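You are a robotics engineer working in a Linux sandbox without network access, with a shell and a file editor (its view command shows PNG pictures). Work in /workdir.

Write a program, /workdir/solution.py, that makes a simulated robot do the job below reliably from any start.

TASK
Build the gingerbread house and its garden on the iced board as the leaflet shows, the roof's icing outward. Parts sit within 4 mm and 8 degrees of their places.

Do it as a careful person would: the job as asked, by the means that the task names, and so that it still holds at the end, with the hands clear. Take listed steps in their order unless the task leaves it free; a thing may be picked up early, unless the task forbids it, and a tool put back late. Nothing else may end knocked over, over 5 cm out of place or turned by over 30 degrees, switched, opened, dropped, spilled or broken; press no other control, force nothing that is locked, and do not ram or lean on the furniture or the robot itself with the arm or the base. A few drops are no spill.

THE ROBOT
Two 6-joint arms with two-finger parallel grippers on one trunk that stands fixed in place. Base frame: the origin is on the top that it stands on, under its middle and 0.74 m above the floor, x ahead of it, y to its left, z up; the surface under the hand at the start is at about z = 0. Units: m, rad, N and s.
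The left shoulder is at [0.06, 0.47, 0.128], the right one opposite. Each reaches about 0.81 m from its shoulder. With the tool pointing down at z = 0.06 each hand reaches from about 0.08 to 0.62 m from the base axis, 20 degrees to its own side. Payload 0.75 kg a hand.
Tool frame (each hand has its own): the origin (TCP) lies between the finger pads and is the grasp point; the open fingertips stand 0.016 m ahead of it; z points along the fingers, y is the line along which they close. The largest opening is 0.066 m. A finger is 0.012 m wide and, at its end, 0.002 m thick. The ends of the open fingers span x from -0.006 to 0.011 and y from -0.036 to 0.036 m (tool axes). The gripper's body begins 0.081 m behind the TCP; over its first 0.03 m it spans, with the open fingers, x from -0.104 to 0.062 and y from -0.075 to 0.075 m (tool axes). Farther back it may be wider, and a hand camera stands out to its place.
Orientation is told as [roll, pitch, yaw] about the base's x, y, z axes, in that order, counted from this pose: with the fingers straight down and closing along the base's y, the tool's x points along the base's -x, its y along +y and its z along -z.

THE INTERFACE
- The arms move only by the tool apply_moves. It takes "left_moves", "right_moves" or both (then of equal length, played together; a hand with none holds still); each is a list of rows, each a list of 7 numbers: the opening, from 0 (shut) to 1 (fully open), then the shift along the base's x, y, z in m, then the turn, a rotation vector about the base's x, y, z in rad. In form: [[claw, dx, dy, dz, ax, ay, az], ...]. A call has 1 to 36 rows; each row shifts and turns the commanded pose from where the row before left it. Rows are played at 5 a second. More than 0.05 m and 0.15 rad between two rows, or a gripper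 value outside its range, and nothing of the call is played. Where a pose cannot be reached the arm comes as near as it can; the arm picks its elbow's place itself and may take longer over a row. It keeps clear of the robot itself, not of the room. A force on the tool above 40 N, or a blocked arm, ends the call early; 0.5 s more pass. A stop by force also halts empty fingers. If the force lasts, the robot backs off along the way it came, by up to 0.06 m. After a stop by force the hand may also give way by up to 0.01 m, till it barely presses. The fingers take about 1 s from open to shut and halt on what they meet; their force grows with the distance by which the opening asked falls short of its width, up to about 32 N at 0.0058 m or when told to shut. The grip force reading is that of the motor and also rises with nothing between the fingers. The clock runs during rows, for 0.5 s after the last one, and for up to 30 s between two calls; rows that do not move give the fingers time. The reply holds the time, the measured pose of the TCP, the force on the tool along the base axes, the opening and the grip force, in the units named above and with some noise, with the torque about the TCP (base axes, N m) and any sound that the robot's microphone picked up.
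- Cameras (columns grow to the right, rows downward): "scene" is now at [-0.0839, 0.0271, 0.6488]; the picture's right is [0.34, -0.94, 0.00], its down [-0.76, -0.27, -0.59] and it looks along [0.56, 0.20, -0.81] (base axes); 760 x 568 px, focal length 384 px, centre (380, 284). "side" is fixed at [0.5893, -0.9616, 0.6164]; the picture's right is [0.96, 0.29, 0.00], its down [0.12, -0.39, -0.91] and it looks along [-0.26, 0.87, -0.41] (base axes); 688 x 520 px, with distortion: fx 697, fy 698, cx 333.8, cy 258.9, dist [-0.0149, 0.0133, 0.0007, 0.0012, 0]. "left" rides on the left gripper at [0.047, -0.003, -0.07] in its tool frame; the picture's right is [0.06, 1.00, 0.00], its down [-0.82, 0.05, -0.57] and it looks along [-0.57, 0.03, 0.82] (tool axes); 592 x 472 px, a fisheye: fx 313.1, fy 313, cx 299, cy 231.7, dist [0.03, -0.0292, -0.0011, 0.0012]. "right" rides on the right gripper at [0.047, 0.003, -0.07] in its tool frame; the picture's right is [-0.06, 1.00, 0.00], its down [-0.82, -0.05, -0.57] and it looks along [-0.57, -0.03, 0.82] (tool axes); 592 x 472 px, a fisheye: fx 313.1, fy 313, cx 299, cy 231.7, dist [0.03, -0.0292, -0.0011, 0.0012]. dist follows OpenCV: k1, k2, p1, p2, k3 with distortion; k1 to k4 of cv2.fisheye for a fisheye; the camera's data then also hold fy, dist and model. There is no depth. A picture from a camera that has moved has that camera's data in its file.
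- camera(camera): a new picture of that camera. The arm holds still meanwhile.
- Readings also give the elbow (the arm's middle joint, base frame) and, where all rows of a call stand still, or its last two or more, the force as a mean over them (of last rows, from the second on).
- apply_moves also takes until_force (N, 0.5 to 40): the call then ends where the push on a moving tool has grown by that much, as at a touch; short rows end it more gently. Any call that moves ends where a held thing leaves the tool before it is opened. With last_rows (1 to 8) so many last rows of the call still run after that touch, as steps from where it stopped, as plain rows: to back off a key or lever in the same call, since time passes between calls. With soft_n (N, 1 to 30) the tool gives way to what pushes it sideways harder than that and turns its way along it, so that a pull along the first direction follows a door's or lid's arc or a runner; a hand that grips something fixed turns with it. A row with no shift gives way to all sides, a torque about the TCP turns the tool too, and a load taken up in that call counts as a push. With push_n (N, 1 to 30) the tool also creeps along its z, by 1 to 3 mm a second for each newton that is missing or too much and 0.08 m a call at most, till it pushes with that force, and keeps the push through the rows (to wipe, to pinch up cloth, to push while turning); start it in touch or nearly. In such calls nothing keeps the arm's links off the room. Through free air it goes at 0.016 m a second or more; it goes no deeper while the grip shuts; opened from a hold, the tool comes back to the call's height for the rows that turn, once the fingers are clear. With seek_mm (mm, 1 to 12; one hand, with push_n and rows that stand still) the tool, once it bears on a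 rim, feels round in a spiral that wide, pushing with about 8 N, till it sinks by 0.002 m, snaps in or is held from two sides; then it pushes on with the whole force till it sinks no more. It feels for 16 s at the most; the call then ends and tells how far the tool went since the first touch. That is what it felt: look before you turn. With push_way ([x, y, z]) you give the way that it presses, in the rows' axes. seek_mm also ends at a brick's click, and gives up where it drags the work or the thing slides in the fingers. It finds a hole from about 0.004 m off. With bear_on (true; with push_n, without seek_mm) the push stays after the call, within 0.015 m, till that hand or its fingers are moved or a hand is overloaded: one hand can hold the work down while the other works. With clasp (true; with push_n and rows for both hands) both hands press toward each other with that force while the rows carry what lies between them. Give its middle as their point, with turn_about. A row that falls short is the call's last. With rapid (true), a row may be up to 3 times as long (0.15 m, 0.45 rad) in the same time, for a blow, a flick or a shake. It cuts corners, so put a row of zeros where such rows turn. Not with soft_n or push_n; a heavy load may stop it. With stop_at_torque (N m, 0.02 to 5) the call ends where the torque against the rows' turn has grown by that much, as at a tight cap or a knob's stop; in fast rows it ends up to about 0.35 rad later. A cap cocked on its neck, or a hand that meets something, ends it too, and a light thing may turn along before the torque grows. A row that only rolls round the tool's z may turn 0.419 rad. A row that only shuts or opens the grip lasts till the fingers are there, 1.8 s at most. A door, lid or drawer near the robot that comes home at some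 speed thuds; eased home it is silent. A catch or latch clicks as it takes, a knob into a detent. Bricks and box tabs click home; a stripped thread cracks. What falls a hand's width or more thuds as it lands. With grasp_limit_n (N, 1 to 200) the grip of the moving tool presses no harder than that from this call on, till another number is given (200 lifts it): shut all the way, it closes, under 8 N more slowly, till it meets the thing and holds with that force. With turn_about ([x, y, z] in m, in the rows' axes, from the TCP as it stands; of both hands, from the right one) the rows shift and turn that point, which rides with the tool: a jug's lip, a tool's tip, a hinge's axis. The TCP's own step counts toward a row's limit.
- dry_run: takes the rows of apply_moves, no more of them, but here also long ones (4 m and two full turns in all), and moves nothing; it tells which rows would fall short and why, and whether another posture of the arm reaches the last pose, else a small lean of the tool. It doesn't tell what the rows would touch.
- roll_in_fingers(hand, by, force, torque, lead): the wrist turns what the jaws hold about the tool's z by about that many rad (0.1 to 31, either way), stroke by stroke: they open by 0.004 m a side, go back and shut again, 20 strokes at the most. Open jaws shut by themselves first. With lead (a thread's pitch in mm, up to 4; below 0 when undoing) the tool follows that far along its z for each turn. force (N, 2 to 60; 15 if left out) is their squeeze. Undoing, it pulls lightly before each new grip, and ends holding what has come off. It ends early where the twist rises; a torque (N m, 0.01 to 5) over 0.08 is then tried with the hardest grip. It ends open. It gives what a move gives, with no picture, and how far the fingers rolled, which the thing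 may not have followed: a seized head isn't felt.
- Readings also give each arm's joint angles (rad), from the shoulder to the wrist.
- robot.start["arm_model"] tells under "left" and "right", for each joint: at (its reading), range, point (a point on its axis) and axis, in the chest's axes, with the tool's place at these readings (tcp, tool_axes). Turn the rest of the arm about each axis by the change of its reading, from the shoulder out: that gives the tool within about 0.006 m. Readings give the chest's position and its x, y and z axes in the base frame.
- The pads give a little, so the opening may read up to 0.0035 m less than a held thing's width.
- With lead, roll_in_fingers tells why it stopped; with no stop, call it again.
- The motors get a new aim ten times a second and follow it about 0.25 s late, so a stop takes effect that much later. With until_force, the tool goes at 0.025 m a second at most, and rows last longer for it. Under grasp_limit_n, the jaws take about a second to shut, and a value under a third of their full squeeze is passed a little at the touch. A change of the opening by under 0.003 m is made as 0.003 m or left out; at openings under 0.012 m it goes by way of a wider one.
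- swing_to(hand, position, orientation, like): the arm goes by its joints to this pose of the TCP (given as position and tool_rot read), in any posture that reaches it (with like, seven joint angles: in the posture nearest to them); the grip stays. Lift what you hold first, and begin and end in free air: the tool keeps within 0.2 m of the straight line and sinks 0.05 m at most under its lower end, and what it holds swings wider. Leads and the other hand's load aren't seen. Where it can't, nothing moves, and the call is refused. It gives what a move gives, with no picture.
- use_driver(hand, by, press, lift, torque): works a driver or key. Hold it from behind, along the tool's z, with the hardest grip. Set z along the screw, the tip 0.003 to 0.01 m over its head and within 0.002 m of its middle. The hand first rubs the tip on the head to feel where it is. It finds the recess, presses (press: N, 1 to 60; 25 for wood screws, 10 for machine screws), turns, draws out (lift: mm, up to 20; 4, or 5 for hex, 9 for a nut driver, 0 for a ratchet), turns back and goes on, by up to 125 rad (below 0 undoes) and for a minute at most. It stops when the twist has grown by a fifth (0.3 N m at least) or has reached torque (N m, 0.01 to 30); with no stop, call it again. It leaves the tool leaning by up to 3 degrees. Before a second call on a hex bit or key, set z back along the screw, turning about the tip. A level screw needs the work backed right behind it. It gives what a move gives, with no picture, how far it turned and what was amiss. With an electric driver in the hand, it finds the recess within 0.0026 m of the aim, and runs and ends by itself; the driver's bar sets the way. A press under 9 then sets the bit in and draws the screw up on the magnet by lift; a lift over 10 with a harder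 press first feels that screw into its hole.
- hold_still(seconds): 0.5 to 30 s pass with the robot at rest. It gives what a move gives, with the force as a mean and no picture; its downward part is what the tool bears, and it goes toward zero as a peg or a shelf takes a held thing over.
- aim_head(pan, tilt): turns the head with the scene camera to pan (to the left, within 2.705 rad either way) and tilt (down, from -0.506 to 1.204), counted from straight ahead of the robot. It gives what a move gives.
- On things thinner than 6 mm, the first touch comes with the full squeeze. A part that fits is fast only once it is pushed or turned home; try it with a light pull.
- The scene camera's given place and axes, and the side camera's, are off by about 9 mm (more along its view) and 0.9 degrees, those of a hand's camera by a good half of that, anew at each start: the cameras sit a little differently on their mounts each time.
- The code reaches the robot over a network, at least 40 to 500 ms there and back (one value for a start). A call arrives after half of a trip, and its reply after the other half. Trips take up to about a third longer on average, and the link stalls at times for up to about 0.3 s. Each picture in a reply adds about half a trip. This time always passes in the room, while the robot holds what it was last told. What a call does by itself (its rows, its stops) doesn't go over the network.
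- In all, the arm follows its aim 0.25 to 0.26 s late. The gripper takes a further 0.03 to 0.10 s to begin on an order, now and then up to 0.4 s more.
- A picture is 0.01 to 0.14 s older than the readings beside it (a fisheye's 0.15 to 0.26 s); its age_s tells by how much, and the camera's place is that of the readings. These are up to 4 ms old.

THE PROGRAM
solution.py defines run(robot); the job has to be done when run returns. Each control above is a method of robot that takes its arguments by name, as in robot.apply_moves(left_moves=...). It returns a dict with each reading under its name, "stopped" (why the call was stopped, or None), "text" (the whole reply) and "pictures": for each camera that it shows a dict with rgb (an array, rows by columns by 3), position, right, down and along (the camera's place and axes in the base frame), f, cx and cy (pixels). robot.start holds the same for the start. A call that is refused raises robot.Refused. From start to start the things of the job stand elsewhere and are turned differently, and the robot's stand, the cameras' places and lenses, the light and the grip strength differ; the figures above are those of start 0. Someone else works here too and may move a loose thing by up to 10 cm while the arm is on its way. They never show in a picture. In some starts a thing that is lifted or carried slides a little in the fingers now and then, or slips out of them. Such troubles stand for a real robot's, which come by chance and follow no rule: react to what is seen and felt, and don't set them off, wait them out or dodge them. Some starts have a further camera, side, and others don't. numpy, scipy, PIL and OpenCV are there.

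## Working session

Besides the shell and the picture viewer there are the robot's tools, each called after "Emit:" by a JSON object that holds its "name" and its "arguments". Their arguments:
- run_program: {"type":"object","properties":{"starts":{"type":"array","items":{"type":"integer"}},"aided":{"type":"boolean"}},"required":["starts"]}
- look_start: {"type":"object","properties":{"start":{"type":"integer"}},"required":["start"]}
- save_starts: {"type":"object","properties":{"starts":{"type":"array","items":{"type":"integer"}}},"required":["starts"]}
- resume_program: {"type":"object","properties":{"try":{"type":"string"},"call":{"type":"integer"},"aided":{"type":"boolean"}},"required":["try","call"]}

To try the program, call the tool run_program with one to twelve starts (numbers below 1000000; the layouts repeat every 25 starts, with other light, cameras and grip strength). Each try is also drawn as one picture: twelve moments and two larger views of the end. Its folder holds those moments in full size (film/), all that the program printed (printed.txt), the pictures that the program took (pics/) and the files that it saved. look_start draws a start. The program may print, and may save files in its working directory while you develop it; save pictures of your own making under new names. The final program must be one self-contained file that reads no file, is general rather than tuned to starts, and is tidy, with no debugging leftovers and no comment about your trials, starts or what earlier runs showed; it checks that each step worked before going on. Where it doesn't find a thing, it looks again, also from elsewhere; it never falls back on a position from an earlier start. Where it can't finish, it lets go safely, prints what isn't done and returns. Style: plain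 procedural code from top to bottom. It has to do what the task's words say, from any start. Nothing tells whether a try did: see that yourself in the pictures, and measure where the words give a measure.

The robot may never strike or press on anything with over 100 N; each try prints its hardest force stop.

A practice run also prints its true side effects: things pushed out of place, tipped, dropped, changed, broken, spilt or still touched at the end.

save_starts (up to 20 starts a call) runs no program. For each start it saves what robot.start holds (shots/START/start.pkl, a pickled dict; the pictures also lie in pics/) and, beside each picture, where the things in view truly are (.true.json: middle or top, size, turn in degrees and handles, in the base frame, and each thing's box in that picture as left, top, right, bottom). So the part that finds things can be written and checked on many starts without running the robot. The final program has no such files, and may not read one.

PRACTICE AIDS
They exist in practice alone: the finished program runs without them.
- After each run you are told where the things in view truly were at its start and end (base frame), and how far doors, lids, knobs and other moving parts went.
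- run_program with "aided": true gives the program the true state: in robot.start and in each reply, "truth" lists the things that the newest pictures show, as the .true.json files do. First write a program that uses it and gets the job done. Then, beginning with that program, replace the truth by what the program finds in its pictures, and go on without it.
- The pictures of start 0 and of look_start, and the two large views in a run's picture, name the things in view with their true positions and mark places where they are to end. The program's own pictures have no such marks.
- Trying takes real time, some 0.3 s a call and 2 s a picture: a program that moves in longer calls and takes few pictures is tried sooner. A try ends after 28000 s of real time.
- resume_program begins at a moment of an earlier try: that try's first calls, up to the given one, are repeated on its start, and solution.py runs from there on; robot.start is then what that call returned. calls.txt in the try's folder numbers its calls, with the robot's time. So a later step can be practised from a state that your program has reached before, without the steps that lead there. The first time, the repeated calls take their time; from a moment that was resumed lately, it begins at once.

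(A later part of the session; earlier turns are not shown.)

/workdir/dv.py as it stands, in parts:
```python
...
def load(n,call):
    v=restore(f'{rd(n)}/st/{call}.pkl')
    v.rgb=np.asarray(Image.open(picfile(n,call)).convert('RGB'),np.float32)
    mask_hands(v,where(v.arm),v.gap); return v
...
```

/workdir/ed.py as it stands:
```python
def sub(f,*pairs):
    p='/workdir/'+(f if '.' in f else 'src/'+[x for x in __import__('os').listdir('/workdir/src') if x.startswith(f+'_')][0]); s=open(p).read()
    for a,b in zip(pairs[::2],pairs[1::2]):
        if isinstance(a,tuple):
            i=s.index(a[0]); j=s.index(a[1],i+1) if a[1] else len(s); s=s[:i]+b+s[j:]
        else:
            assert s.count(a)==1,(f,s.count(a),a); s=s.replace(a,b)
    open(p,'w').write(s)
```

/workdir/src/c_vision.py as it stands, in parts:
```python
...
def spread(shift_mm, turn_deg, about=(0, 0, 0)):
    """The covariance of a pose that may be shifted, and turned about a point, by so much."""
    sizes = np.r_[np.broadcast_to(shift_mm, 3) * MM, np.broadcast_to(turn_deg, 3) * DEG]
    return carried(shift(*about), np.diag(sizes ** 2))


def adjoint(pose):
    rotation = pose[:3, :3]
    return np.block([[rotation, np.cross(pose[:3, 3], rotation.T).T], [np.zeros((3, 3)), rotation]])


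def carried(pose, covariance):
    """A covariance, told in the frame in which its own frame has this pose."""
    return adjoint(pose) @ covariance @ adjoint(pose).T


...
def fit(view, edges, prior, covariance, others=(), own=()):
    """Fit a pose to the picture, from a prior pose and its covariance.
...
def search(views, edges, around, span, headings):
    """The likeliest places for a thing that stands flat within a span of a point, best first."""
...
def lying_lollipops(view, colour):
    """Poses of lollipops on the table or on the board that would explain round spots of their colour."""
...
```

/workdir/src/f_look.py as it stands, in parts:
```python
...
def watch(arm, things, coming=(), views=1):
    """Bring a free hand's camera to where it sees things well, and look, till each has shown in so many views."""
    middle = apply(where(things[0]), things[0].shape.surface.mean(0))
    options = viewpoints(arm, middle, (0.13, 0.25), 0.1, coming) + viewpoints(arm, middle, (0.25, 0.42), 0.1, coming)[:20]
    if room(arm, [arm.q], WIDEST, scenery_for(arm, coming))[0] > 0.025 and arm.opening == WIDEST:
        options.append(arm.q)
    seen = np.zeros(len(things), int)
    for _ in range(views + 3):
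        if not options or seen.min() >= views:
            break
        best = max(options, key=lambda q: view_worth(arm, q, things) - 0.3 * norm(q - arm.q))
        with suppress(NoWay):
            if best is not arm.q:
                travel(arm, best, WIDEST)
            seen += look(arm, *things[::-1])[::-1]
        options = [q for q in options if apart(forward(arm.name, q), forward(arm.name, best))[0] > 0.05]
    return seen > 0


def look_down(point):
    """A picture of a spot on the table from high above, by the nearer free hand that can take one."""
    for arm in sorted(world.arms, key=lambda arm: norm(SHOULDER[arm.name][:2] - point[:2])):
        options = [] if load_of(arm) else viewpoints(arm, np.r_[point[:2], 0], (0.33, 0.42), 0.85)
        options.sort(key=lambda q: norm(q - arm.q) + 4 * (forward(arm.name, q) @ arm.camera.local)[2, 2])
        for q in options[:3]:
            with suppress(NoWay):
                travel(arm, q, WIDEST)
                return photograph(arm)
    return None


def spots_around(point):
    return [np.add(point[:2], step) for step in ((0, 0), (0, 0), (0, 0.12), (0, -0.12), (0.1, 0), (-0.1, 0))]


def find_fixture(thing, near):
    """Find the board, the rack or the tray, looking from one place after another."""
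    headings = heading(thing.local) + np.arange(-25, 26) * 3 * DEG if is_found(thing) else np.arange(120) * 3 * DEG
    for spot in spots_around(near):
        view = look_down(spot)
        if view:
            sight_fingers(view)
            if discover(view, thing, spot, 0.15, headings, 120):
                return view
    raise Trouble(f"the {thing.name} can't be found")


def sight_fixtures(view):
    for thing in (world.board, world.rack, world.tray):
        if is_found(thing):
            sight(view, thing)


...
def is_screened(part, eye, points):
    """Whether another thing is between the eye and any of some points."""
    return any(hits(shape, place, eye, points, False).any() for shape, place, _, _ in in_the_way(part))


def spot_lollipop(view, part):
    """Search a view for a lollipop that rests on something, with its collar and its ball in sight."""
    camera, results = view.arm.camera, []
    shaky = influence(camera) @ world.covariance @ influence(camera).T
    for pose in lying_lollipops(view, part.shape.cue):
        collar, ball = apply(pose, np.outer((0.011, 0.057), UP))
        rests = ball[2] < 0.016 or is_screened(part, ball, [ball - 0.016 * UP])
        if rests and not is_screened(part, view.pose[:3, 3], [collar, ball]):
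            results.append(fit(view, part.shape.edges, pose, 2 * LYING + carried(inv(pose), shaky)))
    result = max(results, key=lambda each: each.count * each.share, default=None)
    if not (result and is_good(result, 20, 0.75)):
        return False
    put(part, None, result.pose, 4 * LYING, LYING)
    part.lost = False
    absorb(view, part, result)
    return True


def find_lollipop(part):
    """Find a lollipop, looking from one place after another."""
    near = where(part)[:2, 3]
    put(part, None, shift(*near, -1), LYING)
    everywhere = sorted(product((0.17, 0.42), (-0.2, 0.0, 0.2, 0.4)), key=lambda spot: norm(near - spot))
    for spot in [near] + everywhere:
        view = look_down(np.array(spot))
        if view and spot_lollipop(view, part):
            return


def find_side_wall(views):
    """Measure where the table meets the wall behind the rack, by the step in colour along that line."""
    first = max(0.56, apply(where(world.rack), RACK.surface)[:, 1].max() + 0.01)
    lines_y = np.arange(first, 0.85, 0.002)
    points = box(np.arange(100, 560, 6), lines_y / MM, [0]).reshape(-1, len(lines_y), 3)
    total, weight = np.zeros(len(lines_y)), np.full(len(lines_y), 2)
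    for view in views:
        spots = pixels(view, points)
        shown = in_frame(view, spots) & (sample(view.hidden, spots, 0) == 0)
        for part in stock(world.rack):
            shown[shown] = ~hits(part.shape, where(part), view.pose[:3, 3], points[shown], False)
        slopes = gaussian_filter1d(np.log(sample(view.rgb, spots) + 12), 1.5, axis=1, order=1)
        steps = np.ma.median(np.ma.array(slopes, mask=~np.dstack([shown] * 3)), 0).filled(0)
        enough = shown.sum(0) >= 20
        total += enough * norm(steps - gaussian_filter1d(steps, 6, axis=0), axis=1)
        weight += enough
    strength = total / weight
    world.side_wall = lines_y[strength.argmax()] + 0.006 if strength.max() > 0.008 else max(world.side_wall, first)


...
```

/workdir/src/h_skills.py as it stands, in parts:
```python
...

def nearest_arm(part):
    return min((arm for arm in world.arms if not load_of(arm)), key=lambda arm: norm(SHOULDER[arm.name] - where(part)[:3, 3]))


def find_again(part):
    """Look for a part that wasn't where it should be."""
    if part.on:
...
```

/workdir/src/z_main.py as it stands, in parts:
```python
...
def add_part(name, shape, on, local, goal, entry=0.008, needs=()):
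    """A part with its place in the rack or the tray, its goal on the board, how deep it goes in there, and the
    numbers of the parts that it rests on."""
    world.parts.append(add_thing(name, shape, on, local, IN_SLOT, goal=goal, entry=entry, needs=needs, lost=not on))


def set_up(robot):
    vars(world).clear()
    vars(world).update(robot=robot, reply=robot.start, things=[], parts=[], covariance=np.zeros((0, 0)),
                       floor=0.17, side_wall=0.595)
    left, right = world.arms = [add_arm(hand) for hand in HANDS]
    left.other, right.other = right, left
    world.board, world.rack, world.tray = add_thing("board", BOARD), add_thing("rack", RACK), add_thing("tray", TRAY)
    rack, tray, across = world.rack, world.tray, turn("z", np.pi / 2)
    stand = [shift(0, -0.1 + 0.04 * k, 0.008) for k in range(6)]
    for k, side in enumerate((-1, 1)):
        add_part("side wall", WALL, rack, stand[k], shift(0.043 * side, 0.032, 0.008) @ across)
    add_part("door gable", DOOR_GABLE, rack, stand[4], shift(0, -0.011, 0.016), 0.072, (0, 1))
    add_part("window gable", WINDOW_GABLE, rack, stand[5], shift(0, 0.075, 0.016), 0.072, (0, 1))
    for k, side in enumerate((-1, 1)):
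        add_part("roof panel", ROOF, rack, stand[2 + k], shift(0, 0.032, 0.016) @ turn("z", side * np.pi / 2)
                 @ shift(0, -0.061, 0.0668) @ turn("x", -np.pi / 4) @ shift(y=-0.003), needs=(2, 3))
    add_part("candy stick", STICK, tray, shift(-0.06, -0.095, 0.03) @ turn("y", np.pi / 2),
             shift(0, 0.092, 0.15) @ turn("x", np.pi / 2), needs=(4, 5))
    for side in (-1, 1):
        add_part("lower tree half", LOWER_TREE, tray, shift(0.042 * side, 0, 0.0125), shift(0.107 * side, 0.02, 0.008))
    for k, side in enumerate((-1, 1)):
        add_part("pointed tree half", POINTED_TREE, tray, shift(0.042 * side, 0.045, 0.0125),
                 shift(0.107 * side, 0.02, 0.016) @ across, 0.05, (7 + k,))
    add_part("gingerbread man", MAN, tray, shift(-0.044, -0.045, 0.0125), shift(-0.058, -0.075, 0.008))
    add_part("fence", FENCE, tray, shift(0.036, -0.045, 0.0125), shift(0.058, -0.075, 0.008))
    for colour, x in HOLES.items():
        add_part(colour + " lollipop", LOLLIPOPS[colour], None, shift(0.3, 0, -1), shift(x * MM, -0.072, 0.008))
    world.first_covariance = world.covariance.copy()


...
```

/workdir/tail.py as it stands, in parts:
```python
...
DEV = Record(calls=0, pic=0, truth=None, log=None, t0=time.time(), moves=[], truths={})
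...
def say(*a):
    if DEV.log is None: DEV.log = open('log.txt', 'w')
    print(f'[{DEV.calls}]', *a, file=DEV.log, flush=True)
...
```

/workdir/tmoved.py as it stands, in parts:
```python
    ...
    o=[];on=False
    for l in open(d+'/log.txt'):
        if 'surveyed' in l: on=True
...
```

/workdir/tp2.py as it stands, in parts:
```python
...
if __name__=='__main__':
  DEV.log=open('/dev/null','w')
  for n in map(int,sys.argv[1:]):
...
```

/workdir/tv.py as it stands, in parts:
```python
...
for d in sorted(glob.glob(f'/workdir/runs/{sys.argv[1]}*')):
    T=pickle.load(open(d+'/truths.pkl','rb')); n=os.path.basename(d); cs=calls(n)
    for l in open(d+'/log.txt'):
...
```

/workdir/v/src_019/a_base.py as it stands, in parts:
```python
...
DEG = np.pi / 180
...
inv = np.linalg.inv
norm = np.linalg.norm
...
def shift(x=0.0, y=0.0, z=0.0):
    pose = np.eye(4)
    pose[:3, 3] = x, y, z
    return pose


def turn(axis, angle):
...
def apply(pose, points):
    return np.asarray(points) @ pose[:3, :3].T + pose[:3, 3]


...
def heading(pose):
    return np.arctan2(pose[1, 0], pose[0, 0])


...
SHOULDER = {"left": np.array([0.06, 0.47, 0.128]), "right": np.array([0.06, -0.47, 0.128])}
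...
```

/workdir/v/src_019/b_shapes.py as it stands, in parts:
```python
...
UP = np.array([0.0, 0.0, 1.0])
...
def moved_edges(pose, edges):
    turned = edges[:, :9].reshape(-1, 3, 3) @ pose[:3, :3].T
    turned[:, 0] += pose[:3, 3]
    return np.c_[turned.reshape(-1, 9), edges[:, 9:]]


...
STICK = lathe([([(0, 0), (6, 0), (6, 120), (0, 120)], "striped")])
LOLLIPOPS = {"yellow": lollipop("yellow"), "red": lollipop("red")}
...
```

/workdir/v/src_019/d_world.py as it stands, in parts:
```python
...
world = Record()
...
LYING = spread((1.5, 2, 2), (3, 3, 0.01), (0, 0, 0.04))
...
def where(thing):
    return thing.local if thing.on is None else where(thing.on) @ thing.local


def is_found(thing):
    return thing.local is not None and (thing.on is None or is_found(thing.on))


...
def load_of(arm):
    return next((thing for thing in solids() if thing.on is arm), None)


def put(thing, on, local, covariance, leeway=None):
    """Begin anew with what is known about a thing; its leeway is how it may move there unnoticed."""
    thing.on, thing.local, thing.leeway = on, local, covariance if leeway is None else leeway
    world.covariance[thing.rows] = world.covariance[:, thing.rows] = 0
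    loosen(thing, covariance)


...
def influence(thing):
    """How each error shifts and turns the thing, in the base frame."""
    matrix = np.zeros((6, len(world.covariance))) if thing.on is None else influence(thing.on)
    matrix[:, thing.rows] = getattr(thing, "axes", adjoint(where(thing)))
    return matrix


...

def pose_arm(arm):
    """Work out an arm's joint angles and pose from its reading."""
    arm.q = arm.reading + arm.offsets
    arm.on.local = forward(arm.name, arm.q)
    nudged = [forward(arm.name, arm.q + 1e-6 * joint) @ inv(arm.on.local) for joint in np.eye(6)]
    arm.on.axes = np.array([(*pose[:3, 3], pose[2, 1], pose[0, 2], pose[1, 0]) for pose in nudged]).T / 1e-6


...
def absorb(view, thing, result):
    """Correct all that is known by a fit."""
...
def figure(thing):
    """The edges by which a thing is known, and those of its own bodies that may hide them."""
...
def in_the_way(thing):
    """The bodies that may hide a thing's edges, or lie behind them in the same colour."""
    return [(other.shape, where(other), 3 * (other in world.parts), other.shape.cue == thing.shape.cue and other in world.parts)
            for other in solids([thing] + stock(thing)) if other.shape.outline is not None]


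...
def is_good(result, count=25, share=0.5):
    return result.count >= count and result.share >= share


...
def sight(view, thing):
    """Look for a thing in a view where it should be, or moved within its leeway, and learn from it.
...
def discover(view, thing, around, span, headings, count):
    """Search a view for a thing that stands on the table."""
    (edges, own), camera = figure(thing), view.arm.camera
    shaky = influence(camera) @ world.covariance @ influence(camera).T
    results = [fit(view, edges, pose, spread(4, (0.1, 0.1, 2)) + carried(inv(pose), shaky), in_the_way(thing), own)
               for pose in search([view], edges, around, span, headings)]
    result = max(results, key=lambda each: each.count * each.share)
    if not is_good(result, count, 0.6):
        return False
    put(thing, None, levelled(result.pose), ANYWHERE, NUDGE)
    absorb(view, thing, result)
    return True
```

View /workdir/v/a.png

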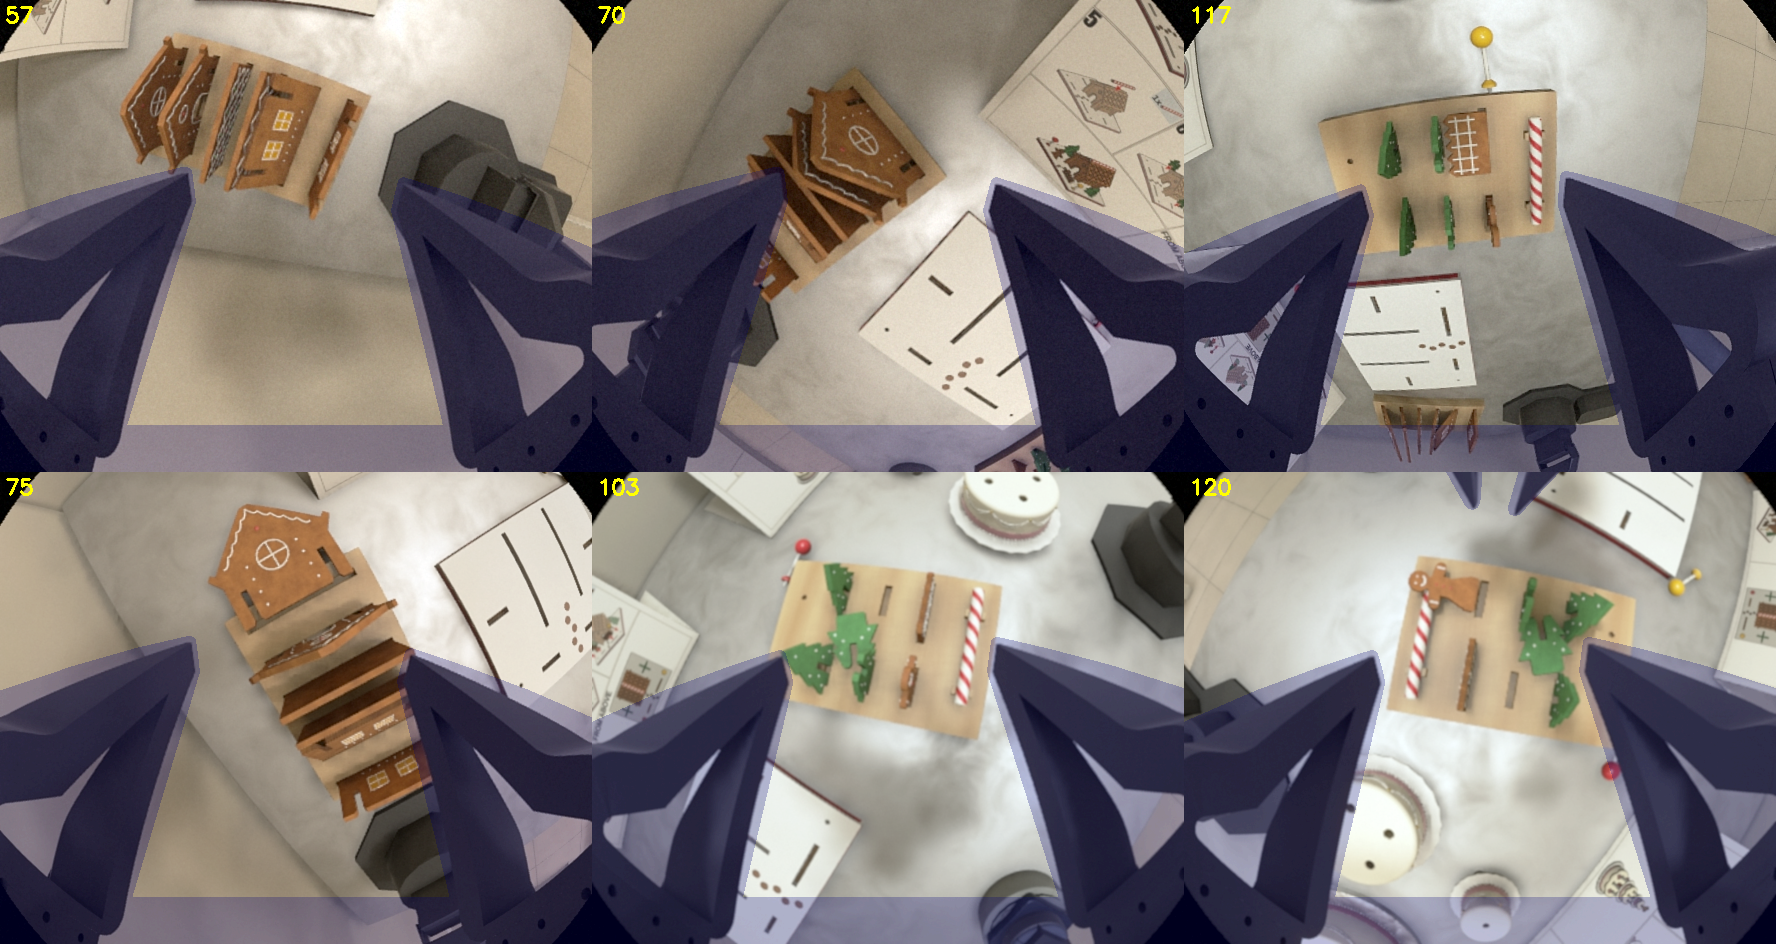

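```bash
cd /workdir && cat > e2.py <<'EOF'
from ed import sub
sub('d','''def is_found(thing):''','''def middle_of(thing):
    return apply(where(thing), thing.shape.surface.mean(0))


def is_found(thing):''')
sub('f','''    middle = apply(where(things[0]), things[0].shape.surface.mean(0))
''','''    middle = middle_of(things[0])
''',
'''def find_lollipop(part):
''','''def fallen_poses(view, part, spot):
    """Poses in which a part may have come to rest near a spot: lying anyhow, or toppled across its slot."""
    poses, slot = [], heading(where(part.origin[0]) @ part.origin[1] @ (turn("y", -np.pi / 2) if part.shape is STICK else np.eye(4)))
    for level, lean in product((0, 0.019), range(-120, 121, 15)):
        resting = turn("x", lean * DEG) @ shift(*-part.shape.surface.mean(0))
        resting = shift(z=level - apply(resting, part.shape.surface)[:, 2].min()) @ resting
        if lean >= 75:
            headings = np.arange(0, 360, 6) * DEG
        elif level and not part.shape.round:
            headings = slot + np.arange(-12, 13, 6) * DEG
        else:
            continue
        poses += [pose @ resting for pose in search([view], moved_edges(resting, part.shape.edges), spot, 0.12, headings)[:2]]
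    return poses


def spot_fallen(view, part, spot):
    """Search a view for a part that has fallen."""
    (edges, own), camera = figure(part), view.arm.camera
    shaky = influence(camera) @ world.covariance @ influence(camera).T
    unsure = spread(4, 5, part.shape.surface.mean(0))
    results = [fit(view, edges, pose, unsure + carried(inv(pose), shaky), in_the_way(part), own)
               for pose in fallen_poses(view, part, spot)]
    results.sort(key=lambda each: -each.count * each.share ** 2)
    return results


def find_lollipop(part):
''')
sub('z','''goal=goal, entry=entry, needs=needs, lost=not on))''','''origin=(on, local), goal=goal, entry=entry,
                                 needs=needs, lost=not on))''')
EOF
python3 e2.py; cat > tfall.py <<'EOF'
from dv import *
import re,time
np.set_printoptions(precision=0)
ims=[]
for d in sorted(glob.glob('runs/026_*')):
    n=os.path.basename(d); T=pickle.load(open(d+'/truths.pkl','rb'))
    for l in open(d+'/log.txt'):
        m=re.search(r'DROP (\d+) ([a-z ]+) .*\), \[(.*)\], (\d+)',l)
        if not m: continue
        v=load(n,int(m[1])); c=np.array(m[3].split(','),float)
        DEV.log=open('/dev/null','w'); sight_fixtures(v); DEV.log=sys.stdout
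        before=[p for p in world.parts if p.name==m[2]]
        part=min(before,key=lambda p:norm(middle_of(p)-v.pose[:3,3]*0-c)) if m[2]!='lower tree half' else min(before,key=lambda p:np.trace(-world.covariance[p.rows,p.rows]))
        if m[2]=='side wall': part=max(before,key=lambda p:np.trace(world.covariance[p.rows,p.rows]))
        part.origin=part.on,part.local; near=middle_of(part); put(part,None,shift(*near[:2],-1),LYING)
        t=time.time(); R=spot_fallen(v,part,near)
        say(n[4:],m[1],m[2],'tilt',m[4],f'{time.time()-t:.0f}s',*[f'| {r.count}/{r.share:.2f} e{norm(apply(r.pose,(0,0,part.shape.height/2))-c)*1000:.0f} t{np.arccos(r.pose[2,2])/DEG:.0f}' for r in R[:4] if r.count])
EOF
python3 tfall.py
```

```text
[0] start1 57 side wall tilt 36 3s | 96/0.88 e53 t102 | 133/0.74 e62 t2 | 126/0.64 e65 t21 | 96/0.71 e49 t118
[0] start1 70 window gable tilt 21 3s | 81/0.63 e2 t20 | 81/0.63 e3 t21 | 80/0.62 e3 t21 | 78/0.62 e3 t19
[0] start1 85 candy stick tilt 0 2s | 77/0.70 e6 t71 | 80/0.67 e6 t91 | 79/0.66 e10 t75 | 79/0.66 e5 t89
[0] start1 103 lower tree half tilt 0 2s | 19/0.18 e93 t39 | 5/0.33 e84 t1 | 15/0.15 e73 t60 | 13/0.14 e122 t41
[0] start1 117 fence tilt 90 2s | 90/0.87 e3 t87 | 90/0.87 e3 t86 | 90/0.87 e3 t87 | 90/0.87 e3 t86
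[0] start2 58 side wall tilt 28 3s | 143/0.79 e5 t46 | 142/0.78 e5 t45 | 126/0.83 e5 t29 | 125/0.83 e5 t29
[0] start2 72 window gable tilt 101 3s | 216/0.85 e3 t102 | 216/0.85 e3 t102 | 215/0.85 e3 t102 | 214/0.84 e4 t102
[0] start2 85 candy stick tilt 0 2s | 89/0.74 e6 t89 | 88/0.75 e7 t91 | 87/0.72 e10 t75 | 87/0.72 e10 t105
[0] start2 103 lower tree half tilt 90 2s | 88/0.94 e4 t89 | 87/0.93 e6 t87 | 87/0.93 e6 t88 | 85/0.91 e9 t93
[0] start3 59 side wall tilt 0 3s | 113/0.85 e9 t4 | 65/0.89 e70 t104 | 86/0.72 e68 t119 | 108/0.59 e64 t105
[0] start3 75 window gable tilt 0 3s | 125/0.88 e5 t0 | 88/0.47 e11 t14 | 73/0.41 e15 t13 | 76/0.40 e11 t36
[0] start3 88 candy stick tilt 121 2s | 65/0.54 e3 t91 | 64/0.53 e4 t89 | 63/0.53 e10 t104 | 59/0.54 e10 t71
[0] start3 103 lower tree half tilt 17 2s | 82/0.81 e7 t15 | 79/0.78 e8 t16 | 77/0.79 e6 t16 | 72/0.79 e6 t16
[0] start3 120 gingerbread man tilt 126 2s | 35/0.55 e36 t17 | 23/0.66 e84 t75 | 37/0.51 e32 t25 | 20/0.61 e88 t83
[0] start5 61 side wall tilt 34 2s | 107/0.79 e70 t2 | 130/0.67 e79 t14 | 56/0.81 e38 t24 | 23/0.88 e6 t37
[0] start5 75 window gable tilt 101 4s | 232/0.90 e7 t102 | 232/0.90 e8 t102 | 230/0.89 e8 t102 | 230/0.89 e8 t102
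[0] start5 89 candy stick tilt 0 2s | 64/0.53 e10 t105 | 62/0.52 e9 t74 | 61/0.51 e9 t106 | 60/0.50 e9 t73
[0] start5 103 lower tree half tilt 91 2s | 83/0.80 e1 t90 | 83/0.80 e1 t91 | 81/0.78 e7 t86 | 80/0.78 e3 t92
[0] start5 120 gingerbread man tilt 70 2s | 59/0.78 e6 t70 | 68/0.69 e5 t61 | 62/0.71 e3 t63 | 55/0.73 e8 t84
[0] start8 66 side wall tilt 0 3s | 70/0.93 e74 t90 | 88/0.76 e69 t122 | 103/0.69 e12 t1 | 70/0.69 e67 t97
[0] start8 79 window gable tilt 0 3s | 130/0.82 e5 t0 | 45/0.76 e80 t90 | 87/0.51 e15 t6 | 57/0.34 e13 t11
[0] start8 97 candy stick tilt 0 1s | 68/0.67 e9 t91 | 64/0.65 e7 t74 | 61/0.62 e9 t89 | 59/0.59 e8 t107
[0] start8 115 lower tree half tilt 64 2s | 61/0.95 e3 t69 | 61/0.95 e3 t69 | 60/0.94 e3 t68 | 59/0.94 e3 t68
[0] start8 130 gingerbread man tilt 0 2s | 48/0.79 e5 t3 | 48/0.79 e6 t3 | 18/0.60 e56 t104 | 27/0.46 e94 t36
[0] start9 74 side wall tilt 14 3s | 127/0.78 e2 t14 | 76/0.78 e62 t123 | 57/0.81 e48 t90 | 67/0.70 e39 t104
[0] start9 88 window gable tilt 0 3s | 99/0.48 e11 t4 | 21/0.95 e125 t90 | 26/0.72 e113 t105 | 16/0.89 e125 t75
[0] start9 101 candy stick tilt 23 2s | 79/0.66 e6 t75 | 79/0.66 e4 t89 | 78/0.65 e19 t115 | 77/0.64 e6 t105
[0] start9 118 lower tree half tilt 24 2s | 74/0.76 e6 t24 | 73/0.74 e6 t23 | 60/0.72 e2 t24 | 59/0.71 e3 t24
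[0] start9 133 gingerbread man tilt 90 2s | 48/0.64 e103 t21 | 54/0.59 e9 t94 | 51/0.57 e6 t88 | 54/0.55 e23 t106
```

```bash
cd /workdir && cat > e3.py <<'EOF'
from ed import sub
sub('d','''def pose_arm(arm):''','''def shakiness(view, pose):
    """How far a pose that is worked out from a view may be off, for what isn't known of the camera's place."""
    rows = adjoint(inv(pose)) @ influence(view.arm.camera)
    return rows @ world.covariance @ rows.T


def pose_arm(arm):''',
'''    (edges, own), camera = figure(thing), view.arm.camera
    shaky = influence(camera) @ world.covariance @ influence(camera).T
    results = [fit(view, edges, pose, spread(4, (0.1, 0.1, 2)) + carried(inv(pose), shaky), in_the_way(thing), own)
''','''    edges, own = figure(thing)
    results = [fit(view, edges, pose, spread(4, (0.1, 0.1, 2)) + shakiness(view, pose), in_the_way(thing), own)
''')
sub('f',('def spot_lollipop(view, part):','def find_side_wall'),'''def spot_lollipop(view, part):
    """Search a view for a lollipop that rests on something, with its collar and its ball in sight."""
    results = []
    for pose in lying_lollipops(view, part.shape.cue):
        collar, ball = apply(pose, np.outer((0.011, 0.057), UP))
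        rests = ball[2] < 0.016 or is_screened(part, ball, [ball - 0.016 * UP])
        if rests and not is_screened(part, view.pose[:3, 3], [collar, ball]):
            results.append(fit(view, part.shape.edges, pose, 2 * LYING + shakiness(view, pose)))
    result = max(results, key=lambda each: each.count * each.share, default=None)
    if result and is_good(result, 20, 0.75):
        put(part, None, result.pose, 4 * LYING, LYING)
        absorb(view, part, result)
        part.lost = False


def fallen_poses(view, part, spot):
    """Poses in which a part may have come to rest near a spot: lying anyhow, or toppled across its slot."""
    poses, (support, place) = [], part.origin
    for level, lean in product((0, 0.02), [90] if part.shape is STICK else range(-60, 121, 15)):
        resting = turn("x", lean * DEG) @ shift(*-part.shape.surface.mean(0))
        resting = shift(z=level - apply(resting, part.shape.surface)[:, 2].min()) @ resting
        headings = np.arange(0, 360, 6) * DEG if lean > 60 else heading(where(support)) + np.arange(-12, 13, 6) * DEG
        if level or lean > 60:
            places = search([view], moved_edges(resting, part.shape.edges), spot, 0.12, headings)
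            poses += [place @ resting for place in places[:3]]
    return poses


def spot_fallen(view, part, spot):
    """Search a view for a fallen part that doesn't run into the others, and make sure of it from nearer by."""
    (edges, own), surface = figure(part), part.shape.surface
    unsure = spread(4, 5, surface.mean(0))
    others = cKDTree(np.vstack([apply(where(other), other.shape.surface) for other in world.parts if other is not part]))
    results = [fit(view, edges, pose, unsure + shakiness(view, pose), in_the_way(part), own)
               for pose in fallen_poses(view, part, spot)]
    result = max((each for each in results if is_good(each, 30)), default=None, key=lambda each: each.count
                 * each.share ** 2 * np.exp(-15 * np.mean(others.query(apply(each.pose, surface))[0] < 0.0025)))
    if result:
        put(part, None, result.pose, unsure, unsure / 6)
        absorb(view, part, result)
        part.lost = not watch(nearest_arm(part), [part], views=2)[0]


def find_loose(part):
    """Find a part that lies somewhere, looking from one place after another."""
    near, before = middle_of(part)[:2], (part.on, part.local)
    everywhere = sorted(product((0.17, 0.42), (-0.2, 0.0, 0.2, 0.4)), key=lambda spot: norm(near - spot))
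    for spot in spots_around(near, 0.05)[1:] + list(np.array(everywhere)):
        put(part, None, shift(*near, -1), LYING)
        view = look_down(spot)
        if view:
            spot_lollipop(view, part) if part.shape in LOLLIPOPS.values() else spot_fallen(view, part, spot)
        if not part.lost:
            return
    put(part, *before, part.leeway)


''',
'''def spots_around(point):
    return [np.add(point[:2], step) for step in ((0, 0), (0, 0), (0, 0.12), (0, -0.12), (0.1, 0), (-0.1, 0))]
''','''def spots_around(point, step):
    return [point[:2] + step * np.array(way) for way in ((0, 0), (0, 0), (0, 1), (0, -1), (1, 0), (-1, 0))]
''',
'for spot in spots_around(near):','for spot in spots_around(near, 0.11):',
'''            find_lollipop(part)
''','''            find_loose(part)
''',
'''def look_down(point):''','''def nearest_arm(part):
    """The free hand that is nearest to a part."""
    return min((arm for arm in world.arms if not load_of(arm)), key=lambda arm: norm(SHOULDER[arm.name] - middle_of(part)))


def look_down(point):''')
EOF
python3 e3.py; python3 - <<'EOF'
s=open('/workdir/tfall.py').read()
s=s[:s.index("        t=time.time()")]+'''        watch=lambda *a,**k:[True]; part.lost=True; DEV.fits=[]; spot_fallen(v,part,near); P=where(part)
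        say(n[4:],m[1],m[2],'tilt',m[4],'LOST' if part.lost else f'e{norm(apply(P,(0,0,part.shape.height/2))-c)*1000:.0f} t{np.arccos(P[2,2])/DEG:.0f}')
'''
s=s.replace("        watch=lambda","        dv.watch=lambda").replace("import re,time","import re,time,dv").replace("min(before,key=lambda p:np.trace(-world.covariance[p.rows,p.rows]))","max(before,key=lambda p:norm(world.covariance[p.rows]).item()*0-abs(world.covariance[p.rows,:p.rows.start]).sum()*0-norm(middle_of(p)-c))")
open('/workdir/tfall.py','w').write(s)
EOF
python3 tfall.py | cut -c5- | paste - - | column -t -s$'\t'
```

```text
bash: column: command not found
```

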